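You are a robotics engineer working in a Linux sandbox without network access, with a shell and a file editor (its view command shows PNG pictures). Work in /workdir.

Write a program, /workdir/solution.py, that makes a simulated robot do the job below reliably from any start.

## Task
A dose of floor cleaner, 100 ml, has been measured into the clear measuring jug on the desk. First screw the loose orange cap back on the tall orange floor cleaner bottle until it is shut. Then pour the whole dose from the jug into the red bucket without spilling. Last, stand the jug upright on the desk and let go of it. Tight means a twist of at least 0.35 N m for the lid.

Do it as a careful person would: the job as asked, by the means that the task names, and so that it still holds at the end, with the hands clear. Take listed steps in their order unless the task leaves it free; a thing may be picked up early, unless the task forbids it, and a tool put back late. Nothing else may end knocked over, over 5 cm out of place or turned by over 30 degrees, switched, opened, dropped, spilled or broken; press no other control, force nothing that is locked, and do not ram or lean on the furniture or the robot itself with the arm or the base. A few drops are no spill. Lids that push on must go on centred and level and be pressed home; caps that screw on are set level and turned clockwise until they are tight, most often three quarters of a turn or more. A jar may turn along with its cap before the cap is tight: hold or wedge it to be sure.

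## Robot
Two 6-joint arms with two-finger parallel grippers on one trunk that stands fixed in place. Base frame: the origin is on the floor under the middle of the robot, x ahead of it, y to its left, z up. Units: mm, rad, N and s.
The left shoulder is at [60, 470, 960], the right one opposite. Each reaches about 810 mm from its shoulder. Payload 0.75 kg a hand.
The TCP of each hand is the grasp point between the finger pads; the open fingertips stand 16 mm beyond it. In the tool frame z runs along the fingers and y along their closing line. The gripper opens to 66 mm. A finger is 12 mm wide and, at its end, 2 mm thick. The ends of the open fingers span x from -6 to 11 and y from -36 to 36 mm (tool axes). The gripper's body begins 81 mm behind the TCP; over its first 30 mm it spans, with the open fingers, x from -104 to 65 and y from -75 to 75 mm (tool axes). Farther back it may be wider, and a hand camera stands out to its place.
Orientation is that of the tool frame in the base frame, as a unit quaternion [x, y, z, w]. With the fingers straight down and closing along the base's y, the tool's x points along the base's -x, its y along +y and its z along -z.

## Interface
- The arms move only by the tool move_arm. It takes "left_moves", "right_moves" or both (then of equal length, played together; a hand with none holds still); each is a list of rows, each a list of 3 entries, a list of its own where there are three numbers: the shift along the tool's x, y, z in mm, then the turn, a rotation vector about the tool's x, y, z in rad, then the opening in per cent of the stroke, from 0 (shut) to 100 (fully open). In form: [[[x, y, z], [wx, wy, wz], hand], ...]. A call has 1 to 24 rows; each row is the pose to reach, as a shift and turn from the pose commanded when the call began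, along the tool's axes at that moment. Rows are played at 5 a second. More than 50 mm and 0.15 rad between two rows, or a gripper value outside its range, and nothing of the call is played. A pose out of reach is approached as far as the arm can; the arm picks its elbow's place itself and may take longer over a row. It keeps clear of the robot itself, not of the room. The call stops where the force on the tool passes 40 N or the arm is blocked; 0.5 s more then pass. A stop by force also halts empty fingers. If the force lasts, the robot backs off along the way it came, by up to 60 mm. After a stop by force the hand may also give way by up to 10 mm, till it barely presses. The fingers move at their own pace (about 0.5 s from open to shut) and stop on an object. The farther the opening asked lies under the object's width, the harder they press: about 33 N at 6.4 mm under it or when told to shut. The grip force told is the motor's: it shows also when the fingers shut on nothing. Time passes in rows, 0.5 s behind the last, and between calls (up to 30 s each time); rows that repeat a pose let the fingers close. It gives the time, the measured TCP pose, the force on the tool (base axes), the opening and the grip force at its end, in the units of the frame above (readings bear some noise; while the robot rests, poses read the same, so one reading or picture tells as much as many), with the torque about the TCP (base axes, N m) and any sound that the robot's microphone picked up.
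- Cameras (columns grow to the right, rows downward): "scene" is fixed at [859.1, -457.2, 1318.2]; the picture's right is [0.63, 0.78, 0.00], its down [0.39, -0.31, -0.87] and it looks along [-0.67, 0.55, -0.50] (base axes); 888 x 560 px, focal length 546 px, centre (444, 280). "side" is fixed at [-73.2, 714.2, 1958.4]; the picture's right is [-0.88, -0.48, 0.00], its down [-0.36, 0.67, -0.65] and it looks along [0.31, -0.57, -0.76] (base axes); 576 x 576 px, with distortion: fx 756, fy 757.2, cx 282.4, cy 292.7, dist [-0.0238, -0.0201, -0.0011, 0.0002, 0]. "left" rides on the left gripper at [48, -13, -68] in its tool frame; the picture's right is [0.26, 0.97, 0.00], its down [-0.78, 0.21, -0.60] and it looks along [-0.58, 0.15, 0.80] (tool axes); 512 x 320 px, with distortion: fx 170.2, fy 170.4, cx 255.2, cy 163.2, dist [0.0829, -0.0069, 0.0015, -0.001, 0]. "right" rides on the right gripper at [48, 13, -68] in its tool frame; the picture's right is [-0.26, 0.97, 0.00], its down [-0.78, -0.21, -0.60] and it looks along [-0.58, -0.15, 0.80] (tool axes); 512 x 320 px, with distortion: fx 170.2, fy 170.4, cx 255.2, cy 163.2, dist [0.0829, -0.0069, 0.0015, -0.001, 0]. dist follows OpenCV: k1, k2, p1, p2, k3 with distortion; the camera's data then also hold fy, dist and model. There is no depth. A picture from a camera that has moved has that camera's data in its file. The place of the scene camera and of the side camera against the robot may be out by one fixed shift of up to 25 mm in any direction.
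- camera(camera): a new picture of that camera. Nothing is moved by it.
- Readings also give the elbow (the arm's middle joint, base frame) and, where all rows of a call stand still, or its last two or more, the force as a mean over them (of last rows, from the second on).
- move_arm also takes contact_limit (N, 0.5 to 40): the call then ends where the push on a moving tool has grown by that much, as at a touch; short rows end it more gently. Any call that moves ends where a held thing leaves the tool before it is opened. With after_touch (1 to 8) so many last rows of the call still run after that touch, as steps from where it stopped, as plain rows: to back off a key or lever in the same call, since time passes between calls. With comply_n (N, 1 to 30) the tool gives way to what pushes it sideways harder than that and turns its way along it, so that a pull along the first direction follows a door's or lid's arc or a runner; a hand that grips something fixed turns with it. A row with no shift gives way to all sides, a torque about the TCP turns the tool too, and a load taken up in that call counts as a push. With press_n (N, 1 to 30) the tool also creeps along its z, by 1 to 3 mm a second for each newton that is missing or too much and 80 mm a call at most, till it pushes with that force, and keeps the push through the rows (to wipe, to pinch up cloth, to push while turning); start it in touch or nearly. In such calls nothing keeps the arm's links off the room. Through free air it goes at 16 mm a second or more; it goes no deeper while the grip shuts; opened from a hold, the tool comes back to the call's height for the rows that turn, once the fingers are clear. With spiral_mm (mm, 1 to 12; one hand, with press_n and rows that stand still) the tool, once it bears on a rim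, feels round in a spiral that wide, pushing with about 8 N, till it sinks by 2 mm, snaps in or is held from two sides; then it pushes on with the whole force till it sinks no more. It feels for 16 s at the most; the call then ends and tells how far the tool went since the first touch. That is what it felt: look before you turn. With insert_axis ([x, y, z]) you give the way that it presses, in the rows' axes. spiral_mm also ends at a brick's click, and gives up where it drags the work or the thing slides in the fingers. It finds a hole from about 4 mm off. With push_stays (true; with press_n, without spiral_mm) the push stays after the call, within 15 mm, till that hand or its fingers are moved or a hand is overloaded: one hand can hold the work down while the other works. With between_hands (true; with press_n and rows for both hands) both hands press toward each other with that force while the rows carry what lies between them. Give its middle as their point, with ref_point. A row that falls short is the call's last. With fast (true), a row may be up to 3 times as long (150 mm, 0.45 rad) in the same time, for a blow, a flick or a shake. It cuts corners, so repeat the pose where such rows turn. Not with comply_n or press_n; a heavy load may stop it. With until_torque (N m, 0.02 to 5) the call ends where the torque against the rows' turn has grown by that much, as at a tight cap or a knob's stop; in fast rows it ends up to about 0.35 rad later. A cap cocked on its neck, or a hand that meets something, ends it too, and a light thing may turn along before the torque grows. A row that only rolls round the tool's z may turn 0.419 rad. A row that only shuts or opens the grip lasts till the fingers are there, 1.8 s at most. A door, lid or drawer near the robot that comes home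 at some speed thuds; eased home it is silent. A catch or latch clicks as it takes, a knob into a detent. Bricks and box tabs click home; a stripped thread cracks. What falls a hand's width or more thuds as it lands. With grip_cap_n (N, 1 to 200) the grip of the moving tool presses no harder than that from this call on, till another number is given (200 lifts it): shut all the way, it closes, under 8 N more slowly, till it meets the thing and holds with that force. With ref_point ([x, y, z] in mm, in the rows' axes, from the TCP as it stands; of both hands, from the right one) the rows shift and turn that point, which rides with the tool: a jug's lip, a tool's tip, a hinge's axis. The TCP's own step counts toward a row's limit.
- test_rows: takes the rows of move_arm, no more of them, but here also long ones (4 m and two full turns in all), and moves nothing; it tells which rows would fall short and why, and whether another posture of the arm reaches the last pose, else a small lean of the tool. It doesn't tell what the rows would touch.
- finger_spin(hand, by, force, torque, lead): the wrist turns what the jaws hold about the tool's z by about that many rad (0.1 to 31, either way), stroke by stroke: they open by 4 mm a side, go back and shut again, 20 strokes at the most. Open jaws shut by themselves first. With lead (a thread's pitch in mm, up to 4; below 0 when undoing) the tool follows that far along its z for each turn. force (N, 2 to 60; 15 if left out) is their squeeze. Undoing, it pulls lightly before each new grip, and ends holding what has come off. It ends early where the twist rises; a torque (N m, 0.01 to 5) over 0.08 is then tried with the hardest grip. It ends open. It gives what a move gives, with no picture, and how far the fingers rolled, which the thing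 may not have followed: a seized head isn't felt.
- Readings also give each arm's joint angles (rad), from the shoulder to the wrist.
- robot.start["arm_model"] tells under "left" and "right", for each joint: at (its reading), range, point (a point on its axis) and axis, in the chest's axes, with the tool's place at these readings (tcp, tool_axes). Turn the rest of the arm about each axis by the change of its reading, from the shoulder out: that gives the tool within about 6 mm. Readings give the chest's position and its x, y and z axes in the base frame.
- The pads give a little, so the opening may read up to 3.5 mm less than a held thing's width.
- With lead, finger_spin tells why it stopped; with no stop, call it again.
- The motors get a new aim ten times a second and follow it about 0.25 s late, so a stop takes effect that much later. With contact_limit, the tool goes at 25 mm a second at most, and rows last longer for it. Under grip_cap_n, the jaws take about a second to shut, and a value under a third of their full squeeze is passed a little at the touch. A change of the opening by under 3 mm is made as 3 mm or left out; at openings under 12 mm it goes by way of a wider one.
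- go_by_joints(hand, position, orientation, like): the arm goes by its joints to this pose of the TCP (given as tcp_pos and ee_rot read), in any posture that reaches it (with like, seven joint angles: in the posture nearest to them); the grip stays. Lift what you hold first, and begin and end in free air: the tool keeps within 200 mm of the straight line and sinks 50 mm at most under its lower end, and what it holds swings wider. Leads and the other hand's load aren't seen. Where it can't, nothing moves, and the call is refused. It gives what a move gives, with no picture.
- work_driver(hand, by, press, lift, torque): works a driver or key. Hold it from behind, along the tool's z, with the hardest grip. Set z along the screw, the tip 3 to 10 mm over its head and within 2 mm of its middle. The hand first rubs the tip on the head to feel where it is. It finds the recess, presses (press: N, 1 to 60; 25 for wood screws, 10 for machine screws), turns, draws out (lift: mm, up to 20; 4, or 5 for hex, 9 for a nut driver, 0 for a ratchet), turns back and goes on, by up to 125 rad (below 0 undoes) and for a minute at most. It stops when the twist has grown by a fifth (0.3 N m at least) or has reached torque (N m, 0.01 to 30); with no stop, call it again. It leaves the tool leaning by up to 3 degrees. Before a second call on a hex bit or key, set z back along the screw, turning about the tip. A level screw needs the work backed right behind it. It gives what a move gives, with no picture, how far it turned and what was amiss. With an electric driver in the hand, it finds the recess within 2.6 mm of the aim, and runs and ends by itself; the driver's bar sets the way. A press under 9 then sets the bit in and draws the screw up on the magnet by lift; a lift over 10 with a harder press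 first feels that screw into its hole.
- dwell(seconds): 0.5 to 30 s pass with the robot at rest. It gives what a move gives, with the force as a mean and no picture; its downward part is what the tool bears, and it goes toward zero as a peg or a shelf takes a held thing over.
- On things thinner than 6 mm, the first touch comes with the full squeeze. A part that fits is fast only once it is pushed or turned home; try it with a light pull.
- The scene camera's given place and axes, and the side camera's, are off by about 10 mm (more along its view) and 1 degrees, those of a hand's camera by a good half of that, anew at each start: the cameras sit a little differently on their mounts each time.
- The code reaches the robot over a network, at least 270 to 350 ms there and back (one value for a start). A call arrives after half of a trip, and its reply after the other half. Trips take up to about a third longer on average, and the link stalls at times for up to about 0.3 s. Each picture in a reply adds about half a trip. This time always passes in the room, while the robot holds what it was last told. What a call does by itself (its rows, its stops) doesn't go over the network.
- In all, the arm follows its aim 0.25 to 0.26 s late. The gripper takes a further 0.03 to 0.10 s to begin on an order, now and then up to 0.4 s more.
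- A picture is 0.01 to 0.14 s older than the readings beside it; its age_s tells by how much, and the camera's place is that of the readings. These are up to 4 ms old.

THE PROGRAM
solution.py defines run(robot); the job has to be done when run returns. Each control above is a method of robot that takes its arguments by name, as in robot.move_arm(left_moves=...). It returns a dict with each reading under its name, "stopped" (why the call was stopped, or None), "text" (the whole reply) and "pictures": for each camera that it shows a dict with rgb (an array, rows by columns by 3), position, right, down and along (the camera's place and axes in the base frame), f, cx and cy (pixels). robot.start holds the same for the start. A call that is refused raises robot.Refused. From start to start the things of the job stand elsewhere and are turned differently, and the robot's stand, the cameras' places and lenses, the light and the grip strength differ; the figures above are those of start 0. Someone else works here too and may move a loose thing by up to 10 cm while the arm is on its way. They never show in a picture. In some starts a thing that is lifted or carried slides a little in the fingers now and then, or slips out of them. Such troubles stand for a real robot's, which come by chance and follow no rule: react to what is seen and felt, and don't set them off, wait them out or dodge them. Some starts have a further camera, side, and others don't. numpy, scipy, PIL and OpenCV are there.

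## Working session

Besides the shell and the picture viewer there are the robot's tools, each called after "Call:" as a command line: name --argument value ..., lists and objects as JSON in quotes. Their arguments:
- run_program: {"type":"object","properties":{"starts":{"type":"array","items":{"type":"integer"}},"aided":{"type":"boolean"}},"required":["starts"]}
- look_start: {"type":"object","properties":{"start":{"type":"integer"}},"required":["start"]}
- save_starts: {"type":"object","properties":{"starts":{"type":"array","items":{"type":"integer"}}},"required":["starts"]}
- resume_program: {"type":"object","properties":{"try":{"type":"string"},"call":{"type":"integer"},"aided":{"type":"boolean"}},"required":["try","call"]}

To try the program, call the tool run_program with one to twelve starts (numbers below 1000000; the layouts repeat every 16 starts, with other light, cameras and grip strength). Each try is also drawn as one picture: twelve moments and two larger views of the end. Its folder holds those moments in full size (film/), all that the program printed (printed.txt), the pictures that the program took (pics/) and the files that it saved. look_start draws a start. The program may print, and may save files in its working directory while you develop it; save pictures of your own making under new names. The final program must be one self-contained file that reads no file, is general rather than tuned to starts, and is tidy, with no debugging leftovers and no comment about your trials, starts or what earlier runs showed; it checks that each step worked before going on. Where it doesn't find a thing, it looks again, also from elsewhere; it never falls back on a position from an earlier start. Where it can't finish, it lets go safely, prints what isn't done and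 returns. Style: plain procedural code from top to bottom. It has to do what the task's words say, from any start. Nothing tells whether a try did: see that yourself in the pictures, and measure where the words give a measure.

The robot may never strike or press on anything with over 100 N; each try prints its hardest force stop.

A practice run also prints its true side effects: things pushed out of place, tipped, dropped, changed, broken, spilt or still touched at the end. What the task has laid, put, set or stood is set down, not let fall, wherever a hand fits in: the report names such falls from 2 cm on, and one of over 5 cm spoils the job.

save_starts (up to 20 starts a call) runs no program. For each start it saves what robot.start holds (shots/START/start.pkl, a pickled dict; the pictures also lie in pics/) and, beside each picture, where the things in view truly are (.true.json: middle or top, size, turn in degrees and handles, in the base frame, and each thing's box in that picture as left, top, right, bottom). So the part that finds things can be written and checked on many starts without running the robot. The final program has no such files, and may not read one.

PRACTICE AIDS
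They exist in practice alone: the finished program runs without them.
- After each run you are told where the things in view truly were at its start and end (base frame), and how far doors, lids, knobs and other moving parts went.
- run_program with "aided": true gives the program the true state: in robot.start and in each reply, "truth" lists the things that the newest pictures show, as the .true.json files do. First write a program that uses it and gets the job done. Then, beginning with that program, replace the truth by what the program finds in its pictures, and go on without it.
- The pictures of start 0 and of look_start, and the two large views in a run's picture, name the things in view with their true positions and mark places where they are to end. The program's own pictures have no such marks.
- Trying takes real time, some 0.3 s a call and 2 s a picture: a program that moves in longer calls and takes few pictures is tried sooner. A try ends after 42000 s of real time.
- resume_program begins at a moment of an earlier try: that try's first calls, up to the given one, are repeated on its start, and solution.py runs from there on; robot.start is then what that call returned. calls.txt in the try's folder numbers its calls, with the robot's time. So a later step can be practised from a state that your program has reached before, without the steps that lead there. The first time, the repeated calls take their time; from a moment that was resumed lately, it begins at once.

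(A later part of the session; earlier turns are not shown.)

```bash
cd /workdir && ls && wc -l src/*.py && cat dev/build.sh
```

```text
dev
pics
runs
shots
solution.py
src
start0
   70 src/a_math.py
   91 src/b_pic.py
  172 src/c_find.py
   91 src/d_kin.py
  246 src/e_plan.py
  154 src/f_move.py
  162 src/g_look.py
  265 src/h_job.py
 1251 total
#!/bin/sh
cd /workdir && cat $(for f in src/*.py; do echo $f; done) "$@" > solution.py && python3 -m py_compile solution.py && rm -rf __pycache__
```

```bash
cd /workdir && cat src/a_math.py src/b_pic.py
```

```text
"""Screw the cap on the cleaner bottle, pour the jug into the bucket and stand the jug back on the desk.

Lengths are in mm and angles in rad. A pose is a pair (position, rotation matrix) in the base frame.
"""
from itertools import product

import cv2
import numpy as np
from scipy.spatial.distance import cdist
from scipy.spatial.transform import Rotation

UP = np.array([0.0, 0.0, 1.0])


# ---------------------------------------------------------------- small geometry

def unit(v):
    return np.asarray(v, float) / np.maximum(np.linalg.norm(v, axis=-1, keepdims=True), 1e-9)


def wrap(angle):
    return (angle + np.pi) % (2 * np.pi) - np.pi


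def heading(v):
    return np.arctan2(v[..., 1], v[..., 0])


def toward(angle):
    return np.array([np.cos(angle), np.sin(angle), 0.0])


def at_height(p, z):
    return np.array([p[0], p[1], z], float)


def rot(vector):
    return Rotation.from_rotvec(vector).as_matrix()


def rot_vector(R):
    return Rotation.from_matrix(R).as_rotvec()


def rot_y(angle):
    return rot(np.multiply.outer(angle, [0.0, 1.0, 0.0]))


def rot_z(angle):
    return rot(np.multiply.outer(angle, UP))


def ring(a, z, b=None, power=2.0, n=72):
    """Points of a level circle, or of a rounded oval with half axes a and b."""
    t = np.arange(n) * 2 * np.pi / n
    r = (np.abs(np.cos(t)) ** power + np.abs(np.sin(t)) ** power) ** (-1 / power)
    return np.column_stack([a * r * np.cos(t), (b or a) * r * np.sin(t), np.full(n, float(z))])


def solve(residual, x, prior, sigma, steps=3):
    """Robust Gauss-Newton fit with a Gaussian prior; residuals are in units of their noise."""
    x, sigma = np.array(x, float), np.asarray(sigma, float)
    for _ in range(steps):
        r = residual(x)
        J = np.column_stack([(residual(x + 1e-3 * d) - r) * 1e3 for d in np.diag(sigma)])
        w = 1 / (1 + (r / 2) ** 2)
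        x = x - sigma * np.linalg.solve(J.T @ (J * w[:, None]) + np.eye(len(x)), J.T @ (w * r) + (x - prior) / sigma)
    return x


# ---------------------------------------------------------------- pictures

def make_view(picture):
    """A picture with its camera model and maps of how orange, red and blue each pixel is."""
    u, _, vt = np.linalg.svd(np.column_stack([picture['right'], picture['down'], picture['along']]))
    image = picture['rgb'].astype(np.float32)
    r, g, b = cv2.split(cv2.GaussianBlur(image, (0, 0), 0.7) + 6)
    warm, yellow, cold = (r - g) / (r + g), (g - b) / (g + b), (b - r) / (b + r)
    orange = np.clip(np.minimum((warm - 0.12) / 0.15, (yellow - 0.18) / 0.25), 0, 1)
    return dict(image=image, p=np.array(picture['position'], float), R=u @ vt,
                focal=np.array([picture['f'], picture.get('fy', picture['f'])]),
                centre=np.array([picture['cx'], picture['cy']]), dist=np.array(picture.get('dist', np.zeros(5)), float),
                orange=orange, labelled=cv2.morphologyEx(orange, cv2.MORPH_CLOSE, np.ones((7, 7))),
                red=np.clip(np.minimum((warm - 0.2) / 0.2, (0.28 - yellow) / 0.15), 0, 1),
                blue=np.interp(cold, [-0.25, -0.05, 0.15], [0, 0.4, 1]).astype(np.float32),
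                warm=np.clip((warm - 0.06) / 0.2, 0, 1), redness=1.4 * (image[..., 0] - image[..., 1]),
                dark=1 - np.sqrt(image.max(2) / 255),
                haze=np.log(b + 20) - 0.6 * np.log(r + 20), clear=np.pad(np.ones_like(r)[3:-3, 3:-3], 3))


def project(view, points):
    X = (points - view['p']) @ view['R']
    depth = np.maximum(X[..., 2], 0.35 * np.hypot(X[..., 0], X[..., 1]) + 1e-6)
    x, y = X[..., 0] / depth, X[..., 1] / depth
    k1, k2, p1, p2, k3 = view['dist']
    q = np.minimum(x * x + y * y, 4)
    s = 1 + q * (k1 + q * (k2 + q * k3))
    return view['centre'] + view['focal'] * np.stack([x * s + 2 * p1 * x * y + p2 * (q + 2 * x * x),
                                                      y * s + 2 * p2 * x * y + p1 * (q + 2 * y * y)], -1)


def sample(image, uv):
    flat = uv.reshape(-1, 2).astype(np.float32)
    block = np.resize(flat, (len(flat) // 1000 + 1, 1000, 2))
    values = cv2.remap(image, block, None, cv2.INTER_LINEAR, borderMode=cv2.BORDER_REPLICATE)
    return values.reshape((-1,) + image.shape[2:])[:len(flat)].reshape(uv.shape[:-1] + image.shape[2:])


def hidden_by(view, parts, border=3):
    """The view with whatever lies behind these convex parts marked as not clear."""
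    clear = view['clear'].copy()
    for part in parts:
        cv2.fillConvexPoly(clear, cv2.convexHull(np.round(project(view, part)).astype(np.int32)), 0.0)
    return dict(view, clear=cv2.erode(clear, np.ones((2 * border + 1,) * 2)))


def normals(uv, ahead):
    along = unit(ahead - uv)
    return np.stack([along[..., 1], -along[..., 0]], -1)


def hull(view, points, n):
    """n evenly spread points on the convex outline of a solid, and their outward normals in the picture."""
    uv = project(view, points)
    k = cv2.convexHull(uv.astype(np.float32), returnPoints=False, clockwise=False)[:, 0]
    k = np.r_[k, k[0]]
    length = np.r_[0, np.cumsum(np.linalg.norm(np.diff(uv[k], axis=0), axis=1) + 1e-9)]
    s = (np.arange(n) + 0.5) / n * length[-1]
    i = np.searchsorted(length, s) - 1
    share = ((s - length[i]) / (length[i + 1] - length[i]))[:, None]
    return points[k[i]] * (1 - share) + points[k[i + 1]] * share, normals(uv[k[i]], uv[k[i + 1]])


def outline(view, parts, n):
    """The outline of several convex parts taken together."""
    hulls = [hull(view, part, n) for part in parts]
    points, normal = np.vstack([h[0] for h in hulls]), np.vstack([h[1] for h in hulls])
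    uv = project(view, points)
    depth = ((uv * normal).sum(1) - uv @ normal.T).reshape(len(uv), len(parts), n).min(2)
    outer = depth.max(1) < 0.3
    return points[outer], normal[outer]


def find_edges(view, uv, normal, span, colour=None):
    """The clearest step along each normal, and its weight. With a colour, only steps out of that colour count."""
    t = np.arange(-span - 1.5, span + 1.51, 0.25)
    line = uv[:, None] + normal[:, None] * t[:, None]
    profile = np.atleast_3d(sample(view['redness' if colour == 'warm' else 'image'], line))
    step = np.linalg.norm(profile[:, 2:-10] - profile[:, 10:-2], axis=2)
    if colour:
        inner, outer = (np.maximum(sample(view[colour], line), sample(view[colour], line + d * normal[:, None]))
                        for d in (-2, 2))
        step *= np.clip(3 * (inner[:, :-12] - outer[:, 12:]), 0, 1)
    t = t[6:-6]
    k, top = step.argmax(1), step.max(1)
    w = np.maximum(step - 0.7 * top[:, None], 0) * (np.abs(t - t[k][:, None]) < 2) + 1e-9
    edge = uv + normal * ((w * t).sum(1) / w.sum(1))[:, None]
    clear = (sample(view['clear'], uv) > 0.9) & (sample(view['clear'], edge) > 0.9)
    return edge, np.clip((top - 6) / 20, 0, 1) * (k > 0) * (k < len(t) - 1) * clear
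```

```bash
cd /workdir && cat src/f_move.py src/g_look.py
```

```text
# ---------------------------------------------------------------- moving an arm

class Failed(Exception):
    """A step went wrong in a way that it cannot put right by itself."""


def make_arms(robot):
    """The right and the left arm. They share what is known of the things."""
    things, memory, arms = {}, dict(turned=0.0), []
    for hand in SIDE:
        arm = dict(robot=robot, hand=hand, things=things, memory=memory, grip=100.0, load=None, fix=np.zeros(3), offset=np.zeros(3),
                   mount=np.zeros(6), backdrops=[robot.start['pictures'][hand]['rgb']] if hand in robot.start['pictures'] else [],
                   lag_up=np.array([3, 0, 5, 2, 4, 4]) / 1000, lag_down=np.array([-5, -36, -17, -2, -6, -6]) / 1000)
        read(arm, robot.start)
        arm['aim'] = arm['q']
        arms.append(arm)
    arms[0]['other'], arms[1]['other'] = arms[1], arms[0]
    return arms


def read(arm, reply):
    hand = arm['hand']
    arm['q'] = np.delete(np.array(reply[hand + '_joint angles'], float), 2)
    arm['p'], arm['R'] = np.array(reply[hand + '_tcp_pos'], float), Rotation.from_quat(reply[hand + '_ee_rot']).as_matrix()
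    arm['width'], arm['torque'] = reply[hand + '_gripper_width'], np.array(reply[hand + '_wrist_torque'])


def play(arm, aims, **options):
    """Command a row of joint angles. False if the call was stopped."""
    hand, robot = arm['hand'], arm['robot']
    way = [arm['aim']]
    for aim in np.clip(aims, LOWEST + 0.02, HIGHEST - 0.02):
        (p0, R0), (p1, R1) = forward(hand, way[-1]), forward(hand, aim)
        n = int(max(np.linalg.norm(p1 - p0) / 42, np.linalg.norm(rot_vector(R0.T @ R1)) / 0.135)) + 1
        way += list(np.linspace(way[-1], aim, n + 1)[1:])
    for k in range(1, len(way), 24):
        part = way[k:k + 24]
        p0, R0 = forward(hand, arm['aim'])
        rows = [[((p - p0) @ R0).tolist(), rot_vector(R0.T @ R).tolist(), float(arm['grip'])]
                for p, R in zip(*forward(hand, np.array(part)))]
        reply = robot.move_arm(**{hand + '_moves': rows}, **options)
        read(arm, reply)
        arm['aim'] = part[-1]
        if reply['stopped']:
            after_stop(arm, reply)
            return False
        if 'out of reach' in reply['text']:
            take_new_aim(arm)
            return False
    return True


def after_stop(arm, reply):
    """After a stop the commanded pose is the measured one, and the joints lag alike both ways."""
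    arm['aim'], arm['lag_up'] = arm['q'], (arm['lag_up'] - arm['lag_down']) / 2
    arm['lag_down'] = -arm['lag_up']
    if 'left the tool' in reply['stopped'] and arm['load']:
        name, arm['load'] = arm['load']['name'], None
        raise Failed(f'the {name} slipped out of the fingers')


def take_new_aim(arm):
    """Command the pose where the hand is, so that the commanded pose is known again."""
    q = arm['q'] + (arm['lag_up'] + arm['lag_down']) / 2
    p, R = forward(arm['hand'], q)
    read(arm, arm['robot'].go_by_joints(hand=arm['hand'], position=p.tolist(), like=np.insert(q, 2, 0).tolist(),
                                        orientation=Rotation.from_matrix(R).as_quat().tolist()))
    arm['aim'] = q


def follow(arm, path, free=True, **options):
    """Move along a joint path, leading each soft joint by the lag that it has in its direction of motion.

    The lags are learnt again after each move through free air."""
    q, lag, sense, aims = arm['q'], arm['aim'] - arm['q'], np.zeros(6), []
    for goal in path:
        moving = np.abs(goal - q) > 0.0012
        sense = np.where(moving, np.sign(goal - q), sense)
        lag = np.where(sense > 0, arm['lag_up'], np.where(sense < 0, arm['lag_down'], lag))
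        q = np.where(moving, goal, q)
        aims.append(q + lag)
    done = play(arm, aims + aims[-1:], **options)
    if arm['load']:
        arm['load']['trail'] += list(path if done else path[:np.linalg.norm(np.array(path) - arm['q'], axis=1).argmin()])
    if done and free:
        seen = np.clip(arm['aim'] - arm['q'], [-0.02, -0.09, -0.06, -0.04, -0.04, -0.03], 0.04)
        arm['lag_up'] = np.where(sense > 0, seen, np.maximum(arm['lag_up'], seen))
        arm['lag_down'] = np.where(sense < 0, seen, np.minimum(arm['lag_down'], seen))
    return done


def within_reach(hand, p, R):
    """The pose, with the tool tipped outward as little as it takes for the arm to get there."""
    axis = np.cross(R[:, 2], toward(heading(p - shoulder(hand))))
    for angle in np.arange(0, 0.3, 0.01):
        if joint_room(inverse(hand, [(p, rot(angle * axis) @ R)])) > -0.02:
            return p, rot(angle * axis) @ R
    raise Failed('a pose is out of reach')


def glide(arm, pose, step=25.0, exact=False):
    """Move the tool straight to a pose through free air; if exact, correct until it is within a millimetre."""
    p, R = within_reach(arm['hand'], *pose)
    path = inverse(arm['hand'], line([(arm['p'], arm['R']), (p, R)], step))
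    if np.abs(np.diff(path, axis=0)).max() > 0.8:
        raise Failed('a joint would have to turn right round')
    move(arm, path[1:])
    for _ in range(3 if exact else 0):
        if np.linalg.norm(arm['p'] - p) > 1.0:
            move(arm, path[-1:])


def move(arm, path):
    if not follow(arm, path):
        raise Failed(f"the {arm['hand']} arm was stopped on its way")


def balls_of(arm):
    centres, radii = place_balls(arm['hand'], arm['q'], hand_balls(arm['width']))
    return centres + arm['offset'], radii


def travel(arm, pose):
    """Go round the things and the other arm to a pose."""
    start, goal = np.clip(arm['q'], LOWEST + 0.1, HIGHEST - 0.02), inverse(arm['hand'], [within_reach(arm['hand'], *pose)])[0]
    gap, path = find_route(arm['hand'], start, goal, hand_balls(arm['width']), arm['things'], balls_of(arm['other']))
    if gap < 0:
        raise Failed(f"there is no clear way for the {arm['hand']} arm")
    arm['fix'], arm['offset'] = np.zeros(3), np.zeros(3)
    move(arm, path[1:])


def park(arm):
    p = np.array([250.0, -440.0 * SIDE[arm['hand']], 1170.0])
    if np.linalg.norm(arm['p'] - p) > 20:
        travel(arm, (p, hand_down(0.0)))


def set_grip(arm, width):
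    """Set the opening in mm, with 0 to squeeze."""
    arm['grip'] = width / 0.66
    play(arm, [arm['aim']] * 4)


def feel_down(arm, lowest):
    """Go on sinking in short steps until the hand stays behind. False if it gets down to the height lowest instead."""
    heights = [arm['p'][2]]
    while heights[-1] > lowest:
        here, below = inverse(arm['hand'], [(arm['p'], arm['R']), (arm['p'] - 1.5 * UP, arm['R'])])
        moved = play(arm, [arm['aim'] + below - here])
        heights.append(arm['p'][2])
        if not moved or len(heights) > 4 and heights[-4] - heights[-1] < 1.2:
            return True
    return False
# ---------------------------------------------------------------- looking

LOOSE, CAPPED = ('bucket', 'bottle', 'jug', 'cap'), ('bucket', 'shut', 'jug')
FIXED_DOUBT, HAND_DOUBT, MOUNT_DOUBT = (15, 0.015, 0.015), (6, 0.04, 0.04), (5, 5, 5, 0.008, 0.008, 0.008)
CORNERS = unit(np.array([d for d in product((-1, 0, 1), repeat=3) if any(d)]))


def on_tool(arm, points):
    return arm['p'] + arm['offset'] + np.asarray(points, float) @ arm['R'].T


def remounted(view, arm, mount):
    """The view with its camera shifted by mount[:3] and turned by mount[3:], in tool axes."""
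    return dict(view, p=view['p'] + arm['offset'] + arm['R'] @ mount[:3], R=rot(arm['R'] @ mount[3:]) @ view['R'])


def fit_mount(arm, view):
    """Where the hand's camera truly sits, from the edges of the open fingers."""
    h, points, ahead = arm['width'] / 2, [], []
    for s in (-1, 1):
        back, middle, front = np.array([[8.9, s * (h + 1.9), 12.4], [8.9, s * (h + 0.15), 12.4], [-0.9, s * (h + 0.15), 12.4]])
        for a, b, n in ((back + [6.6, s * 11.7, -30], back, 24), (middle, front, 12), (front, front + [-9.9, s * 2.4, -30], 24)):
            points.append(np.linspace(0.88 * a + 0.12 * b, 0.12 * a + 0.88 * b, n))
            ahead.append(points[-1] - s * unit(b - a))
    points, placed = on_tool(arm, np.vstack(points)), remounted(view, arm, np.zeros(6))
    normal = normals(project(placed, points), project(placed, on_tool(arm, np.vstack(ahead))))
    shifts = np.array(list(product(np.arange(-16, 16.1, 1.33), repeat=3)))
    uv = project(placed, points[::2] - (shifts @ arm['R'].T)[:, None])
    step = sample(view['dark'], uv - 3 * normal[::2]) - sample(view['dark'], uv + 3 * normal[::2])
    score, fits = np.clip(step, -0.12, 0.2).mean(1), []

    def misses(mount):
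        return ((project(remounted(view, arm, mount), points) - edge) * normal).sum(1)

    for _ in range(6):
        mount = np.r_[shifts[score.argmax()], 0, 0, 0]
        score[np.linalg.norm((shifts - mount[:3]) * [1, 1, 0.6], axis=1) < 4] = -1
        for span in (4, 3, 2, 2):
            edge, weight = find_edges(view, project(remounted(view, arm, mount), points), normal, span, 'dark')
            mount = solve(lambda mount: misses(mount) * weight / 0.3, mount, np.zeros(6), MOUNT_DOUBT)
        fits.append((np.mean((np.abs(misses(mount)) < 0.7) & (weight > 0)) - 0.01 * np.sum((mount / MOUNT_DOUBT) ** 2), mount))
    return max(fits, key=lambda found: found[0])[1]


def ball_parts(arm):
    centres, radii = balls_of(arm)
    return list(centres[0, :, None] + radii[:, None, None] * CORNERS)


def hand_view(arm):
    """A new picture of the hand's camera, with the fingers, the cap in them and the other arm marked as hiding."""
    picture = arm['robot'].camera(camera=arm['hand'])['pictures'][arm['hand']]
    if arm['width'] > OPEN - 1 and len(arm['backdrops']) < 8:
        arm['backdrops'].append(picture['rgb'])
        arm['mount'] = fit_mount(arm, make_view(dict(picture, rgb=np.mean(arm['backdrops'], 0))))
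    view = remounted(make_view(picture), arm, arm['mount'])
    finger = np.array([[-0.9, 0, 12.4], [8.9, 0, 12.4], [8.9, 2, 12.4], [22, 25, -48], [-21, 5, -48], [28, 5, -48], [-21, 25, -48]])
    parts = [on_tool(arm, (finger + [0, arm['width'] / 2, 0]) * [1, s, 1]) for s in (-1, 1)]
    if arm['load'] and arm['load']['name'] == 'cap':
        parts.append(on_tool(arm, arm['load']['p'] + SOLIDS['cap'][0] @ arm['load']['R'].T))
    parts += [part for part in ball_parts(arm['other']) if (part[0] - view['p']) @ view['R'][:, 2] > 60]
    return hidden_by(view, parts)


def as_read(arm, pose):
    """What the arm must read to truly be at a pose among the things that its camera saw last."""
    untip = rot([arm['fix'][1], arm['fix'][2], 0]).T
    return arm['eye'] + untip @ (pose[0] - arm['offset'] - arm['eye'] - arm['fix'][0] * UP), untip @ pose[1]


def note(arm, view, spots):
    """Note where the things are in this view. The jug's heading goes by all views since the last survey."""
    if 'jug' in spots:
        arm['memory']['votes'] += handle_votes(view, spots)
        spots['jug'][2] = jug_heading(arm['memory']['votes'])[0]
    arm['things'].update(spots)


def look(arm, guesses, radius):
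    """Look with the hand's camera. Gives the view and the spots of the things seen."""
    view = hand_view(arm)
    arm['fix'], spots = find_things(view, guesses, radius, HAND_DOUBT, arm['fix'])
    arm['eye'] = view['p'] - arm['offset']
    return levelled(view, arm['fix']), spots


def sight(arm, name, radius):
    """Look at a thing. What it seems to be off its known spot is the error of the arm's readings, if it has not been moved."""
    things, fix = arm['things'], arm['fix']
    view, spots = look(arm, things, radius)
    if name not in spots:
        arm['fix'] = fix
        view, spots = look(arm, {name: things[name]}, radius + 21)
    if name not in spots:
        raise Failed(f'the {name} is not where it was')
    error = at_height(things[name] - spots[name], 0)
    if np.linalg.norm(error) > 25 and check_unmoved(arm, [name]):
        raise Failed(f'the {name} is not where it was')
    arm['offset'] = arm['offset'] + error
    note(arm, dict(view, p=view['p'] + error), {seen: spot + error for seen, spot in spots.items()})


def fixed_view(arm, camera):
    view = make_view(arm['robot'].camera(camera=camera)['pictures'][camera])
    return hidden_by(view, ball_parts(arm) + ball_parts(arm['other']), 1)


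def check_unmoved(arm, names):
    """Make sure, by the fixed cameras, that these things still stand where they did at the last survey.

    Gives the names of those that they cannot see."""
    for camera, (fix, before) in arm['memory']['fixed'].items():
        guesses = {name: before[name] for name in names if name in before}
        now = find_things(fixed_view(arm, camera), guesses, 111, (0.01, 1e-5, 1e-5), fix)[1] if guesses else {}
        for name, spot in now.items():
            if np.linalg.norm((spot - before[name])[:2]) > 15:
                raise Failed(f'the {name} has been moved')
        names = [name for name in names if name not in now]
    return names


def lookout(arm, target, aside):
    """A high pose from which the hand's camera has the target ahead of its fingers."""
    outward = target[:2] - shoulder(arm['hand'])[:2]
    back = np.clip(np.linalg.norm(outward) - 420, 20, 200)
    return at_height(target[:2] - back * unit(outward), 1110), hand_down(heading(outward) + aside, back / 500)


def survey(arm, names):
    """Find these things: roughly with the fixed cameras, then from above with the hand, from several places if need be."""
    things, memory = arm['things'], arm['memory']
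    memory.update(votes=np.zeros(len(HEADINGS)), fixed={})
    park(arm['other'])
    for camera in ('side', 'scene'):
        if camera in arm['robot'].start['pictures']:
            view = fixed_view(arm, camera)
            fix, spots = find_things(view, dict.fromkeys(names), 0, FIXED_DOUBT)
            memory['fixed'] = {camera: (fix, spots), **memory['fixed']}
            note(arm, levelled(view, fix), spots)
    unseen = set(names)
    for attempt, aside in enumerate((0.0, 0.0, 0.6, -0.6, 0.0, 0.0)):
        known = [things[name] for name in unseen if name in things]
        target = np.mean(known, 0) if known and attempt < 4 else np.array([400.0, 250.0 * (attempt % 2) - 220.0])
        travel(arm, lookout(arm, target, aside))
        view, spots = look(arm, {name: None if attempt > 1 and name in unseen else things.get(name) for name in names}, 50)
        note(arm, view, spots)
        unseen -= set(spots)
        if jug_heading(memory['votes'])[1] < 6 - 0.8 * attempt:
            unseen.add('jug')
        if not unseen:
            return
    raise Failed(f"the {' and the '.join(sorted(unseen))} cannot be found")


def approach(arm, name, pose_at, distances=(110, 45)):
    """Close in along the tool's axis on the pose that pose_at gives for a thing's spot, looking and correcting on the way."""
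    things = arm['things']
    travel(arm, backed(pose_at(things[name]), distances[0]))
    for distance, radius in zip((*distances[1:], 12), (51, 21)):
        sight(arm, name, radius)
        glide(arm, backed(as_read(arm, pose_at(things[name])), distance), exact=True)
    glide(arm, as_read(arm, pose_at(things[name])), step=4)
```

```bash
cd /workdir && cat src/h_job.py
```

```text
# ---------------------------------------------------------------- taking and putting down

def grasp(arm, name, width):
    """Shut the fingers on a thing of about this width, and note how it sits in them."""
    opening = arm['grip'] * OPEN / 100
    set_grip(arm, 0)
    if abs(arm['width'] - width) > max(0.2 * width, 5):
        raise Failed(f'the fingers missed the {name}')
    p, R = as_read(arm, (at_height(arm['things'][name], DESK), np.eye(3)))
    arm['load'] = dict(name=name, p=(p - arm['p']) @ arm['R'], R=arm['R'].T @ R, width=arm['width'], opening=opening,
                       home=(arm['p'], arm['R']), trail=[])


def check_load(arm):
    if arm['width'] < 0.5 * arm['load']['width'] - 2:
        name, arm['load'] = arm['load']['name'], None
        raise Failed(f'the {name} slipped out of the fingers')


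def let_go(arm, opening=OPEN, distance=75):
    arm['load'] = None
    set_grip(arm, opening)
    glide(arm, backed((arm['p'], arm['R']), distance))


def set_down(arm, pose):
    """Stand what the hand holds on the desk, where the hand has about this pose, and let go of it."""
    glide(arm, (pose[0] + 13 * UP, pose[1]), step=10, exact=True)
    glide(arm, (pose[0] + 7 * UP, pose[1]), step=2)
    feel_down(arm, pose[0][2] - 8)
    let_go(arm, arm['load']['opening'])


def retrace(arm):
    """Bring what the hand holds back the way it came, to just above where it stood."""
    load = arm['load']
    way = [q for q in load['trail'][::-1] if np.linalg.norm(forward(arm['hand'], q)[0] - load['home'][0]) > 15]
    if way:
        move(arm, way)


def shift_load(arm, shift):
    """Carry what the hand has just taken a little way over the desk, and stand it there."""
    name, (p, R) = arm['load']['name'], arm['load']['home']
    glide(arm, (p + 15 * UP, R), step=4, exact=True)
    glide(arm, (p + shift + 15 * UP, R), step=6)
    check_load(arm)
    arm['things'][name] = arm['things'][name] + shift
    arm['load'].update(home=(p + shift, R), trail=[])
    set_down(arm, (p + shift, R))


def take_jug(left):
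    """Take the jug. Gives the grip as it has turned out."""
    things = left['things']
    grip = plan_jug(things)
    set_grip(left, JUG_OPENING)
    approach(left, 'jug', lambda spot: take_pose(spot, grip))
    grasp(left, 'jug', grip['width'])
    unturn = rot_z(-things['jug'][2])
    return dict(grip, p=unturn @ (left['p'] - at_height(things['jug'], DESK) + left['offset']), R=unturn @ left['R'])


# ---------------------------------------------------------------- the cap

def make_room(right, left):
    """Where the things stand too close for the hands, move the jug aside and shift the bottle a little."""
    things = right['things']
    gap, _, shift = plan_bottle_shift(things)
    if gap < 8:
        aside = plan_jug_shift(things)
        if aside is not None:
            park(right)
            take_jug(left)
            shift_load(left, aside)
            set_grip(left, OPEN)
            survey(right, LOOSE)
            gap, _, shift = plan_bottle_shift(things)
    if gap < 2:
        raise Failed('there is no room for both hands at the bottle')
    if shift.any():
        gap, _, R = plan_pinch(things, 'bottle', NECK_GRIP, [0 * UP, 15 * UP, shift + 15 * UP, shift])
        if gap < 4:
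            raise Failed('there is no room to shift the bottle')
        approach(right, 'bottle', lambda spot: (at_height(spot, DESK + NECK_GRIP), R), (90, 45))
        grasp(right, 'bottle', 33)
        shift_load(right, shift)


def pick_cap(right):
    things = right['things']
    gap, _, R = plan_pinch(things, 'cap', CAP_GRIP)
    if gap < 2:
        raise Failed('there is no room to pick up the cap')
    approach(right, 'cap', lambda spot: (at_height(spot, DESK + CAP_GRIP), R))
    grasp(right, 'cap', 38)
    right['load']['p'][1] = 0.0
    del things['cap']
    glide(right, backed(right['load']['home'], 90))
    check_load(right)


def seat_cap(right):
    """Bring the cap over the neck. True if it went down on it.

    The cap fits closely and tips in the fingers if it is pressed on the rim. So the neck's height is felt first, then
    the tilted cap is hooked over the neck, draws the rocking bottle into line and is levelled."""
    load, things = right['load'], right['things']
    gap, _, (looking, ahead) = plan_seat(things, load)
    if gap < 0:
        raise Failed('there is no room to put the cap on')
    travel(right, looking)
    check_load(right)
    sight(right, 'bottle', 27)
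    neck, aside = at_height(things['bottle'], DESK + NECK_TOP), 8 * np.cross(UP, ahead)

    def pose(out, up, tilt, beside=0):
        return as_read(right, cap_pose(load, looking[1], ahead, neck + beside, out, up, tilt))

    glide(right, pose(CAP_BORE, 18, 0, aside), step=10, exact=True)
    glide(right, pose(CAP_BORE, 9, 0, aside), step=2)
    top = pose(CAP_BORE, 0, 0, aside)[0][2]
    if feel_down(right, top - 12):
        neck[2] += right['p'][2] - top
        follow(right, inverse('right', [pose(CAP_BORE, 12, 0, aside)]), free=False)
        glide(right, pose(*HOOK[0]), step=10, exact=True)
        for way in (HOOK[1], HOOK[1], HOOK[2], *np.linspace(HOOK[2], HOOK[3], 7)):
            glide(right, pose(*way), step=3)
    seated = pose(CAP_BORE, CAP_SEAT - NECK_TOP, 0)
    feel_down(right, seated[0][2] - 8)
    check_load(right)
    if right['p'][2] > seated[0][2] + 4.5:
        follow(right, inverse('right', [pose(CAP_BORE, 20, 0)]), free=False)
        return False
    follow(right, inverse('right', [(at_height(seated[0], right['p'][2]), seated[1])]), free=False)
    return True


def put_cap_on(right, left):
    things = right['things']
    survey(right, LOOSE)
    make_room(right, left)
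    pick_cap(right)
    if not any(seat_cap(right) for _ in range(3)):
        raise Failed('the cap does not go over the neck')
    things['shut'] = things.pop('bottle')
    let_go(right)


def hold_bottle(left):
    gap, _, hold = plan_hold(left['things'], 'shut')
    if gap < 0:
        raise Failed('there is no room for both hands at the bottle')
    approach(left, 'shut', lambda spot: hold_pose(spot, hold), (70, 45))
    set_grip(left, 0)
    if left['width'] < 30:
        raise Failed('the fingers missed the bottle')
    return hold


def stroke(right, pose, turn):
    """Take the cap at this pose, turn it clockwise and let go. Gives how far it went and whether the twist stopped it."""
    glide(right, pose, exact=True)
    set_grip(right, 0)
    if abs(right['width'] - 38.5) > 3.5:
        raise Failed('the fingers missed the cap')
    before, rows = right['q'][5], [[[0, 0, 0.45 * roll], [0, 0, roll], 0] for roll in np.linspace(0, turn, 25)[1:].tolist()]
    reply = right['robot'].move_arm(right_moves=rows, until_torque=TWIST)
    read(right, reply)
    right['memory']['turned'] += right['q'][5] - before
    if reply['stopped']:
        after_stop(right, reply)
    else:
        p, R = forward('right', right['aim'])
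        right['aim'] = inverse('right', [(p + R @ rows[-1][0], R @ rot(rows[-1][1]))])[0]
    set_grip(right, 56)
    return right['q'][5] - before, 'torque grew' in (reply['stopped'] or '')


def tighten_cap(right, left):
    """With the bottle held, turn the cap stroke by stroke until a fresh grip on it is stopped by the twist at once."""
    things = right['things']
    survey(right, CAPPED)
    park(right)
    hold = hold_bottle(left)
    R = forward('right', twist_path(things['shut'], hold['middle'])[0])[1]
    approach(right, 'shut', lambda spot: (at_height(spot, DESK + CAP_SEAT + CAP_GRIP), R), (90, 45))
    pose, stopped = as_read(right, (at_height(things['shut'], DESK + CAP_SEAT + CAP_GRIP), R)), False
    for _ in range(7):
        turned, stopped = stroke(right, pose, STROKE / 2 if stopped else STROKE)
        if stopped and turned < 0.35:
            break
    else:
        raise Failed('the cap does not get tight')
    if right['memory']['turned'] < 2.5:
        raise Failed('the cap is stuck before it is home')
    let_go(right)
    go_clear(left)
    go_clear(right)


# ---------------------------------------------------------------- the jug

def blue_in_jug(left):
    """How blue the floor of the jug in the hand looks."""
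    view, load = hand_view(left), left['load']
    floor = np.vstack([ring(radius, 8, n=radius) for radius in (10, 20, 30)])
    return np.median(sample(view['blue'], project(view, on_tool(left, load['p'] + floor @ load['R'].T))))


def empty_jug(right, left):
    things = left['things']
    survey(left, CAPPED)
    grip = take_jug(left)
    gap, _, stations = plan_pour(things, grip)
    if gap < 0:
        raise Failed('there is no room to carry the jug to the bucket')
    carry, pour = stations
    glide(left, jug_poses(grip, carry[:1])[0], step=5)
    full = blue_in_jug(left)
    for part, step in ((carry, 16), (pour[:2], 16), (pour[1:], 6)):
        check_load(left)
        check_unmoved(left, ['bucket'])
        move(left, inverse('left', line(jug_poses(grip, part), step, step / 280)))
    left['robot'].dwell(seconds=4)
    retrace(left)
    check_load(left)
    print('blue', full, blue_in_jug(left))
    set_down(left, left['load']['home'])
    go_clear(left)


# ---------------------------------------------------------------- the whole job

def go_clear(arm):
    """Put back what the hand holds, or just open it, and park the arm."""
    try:
        if arm['load']:
            retrace(arm)
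            set_down(arm, arm['load']['home'])
        elif arm['p'][2] < DESK + 300:
            let_go(arm, max(arm['width'], OPEN * (arm['grip'] == 0)))
        park(arm)
        set_grip(arm, OPEN)
    except (Failed, arm['robot'].Refused) as trouble:
        print(f"The {arm['hand']} arm is not clear: {trouble}.")


def run(robot):
    right, left = make_arms(robot)
    steps = [(put_cap_on, 'putting the cap on'), (tighten_cap, 'screwing the cap tight'),
             (empty_jug, 'pouring the dose and standing the jug back')]
    for k, (step, words) in enumerate(steps):
        for _ in range(4):
            try:
                step(right, left)
                break
            except (Failed, robot.Refused) as trouble:
                print(f'Trouble in {words}: {trouble}.')
                go_clear(left)
                go_clear(right)
        else:
            print('Not done:', '; '.join(words for _, words in steps[k:]))
            return
    print('The cap is tight, the dose is in the bucket and the jug stands on the desk.')
```

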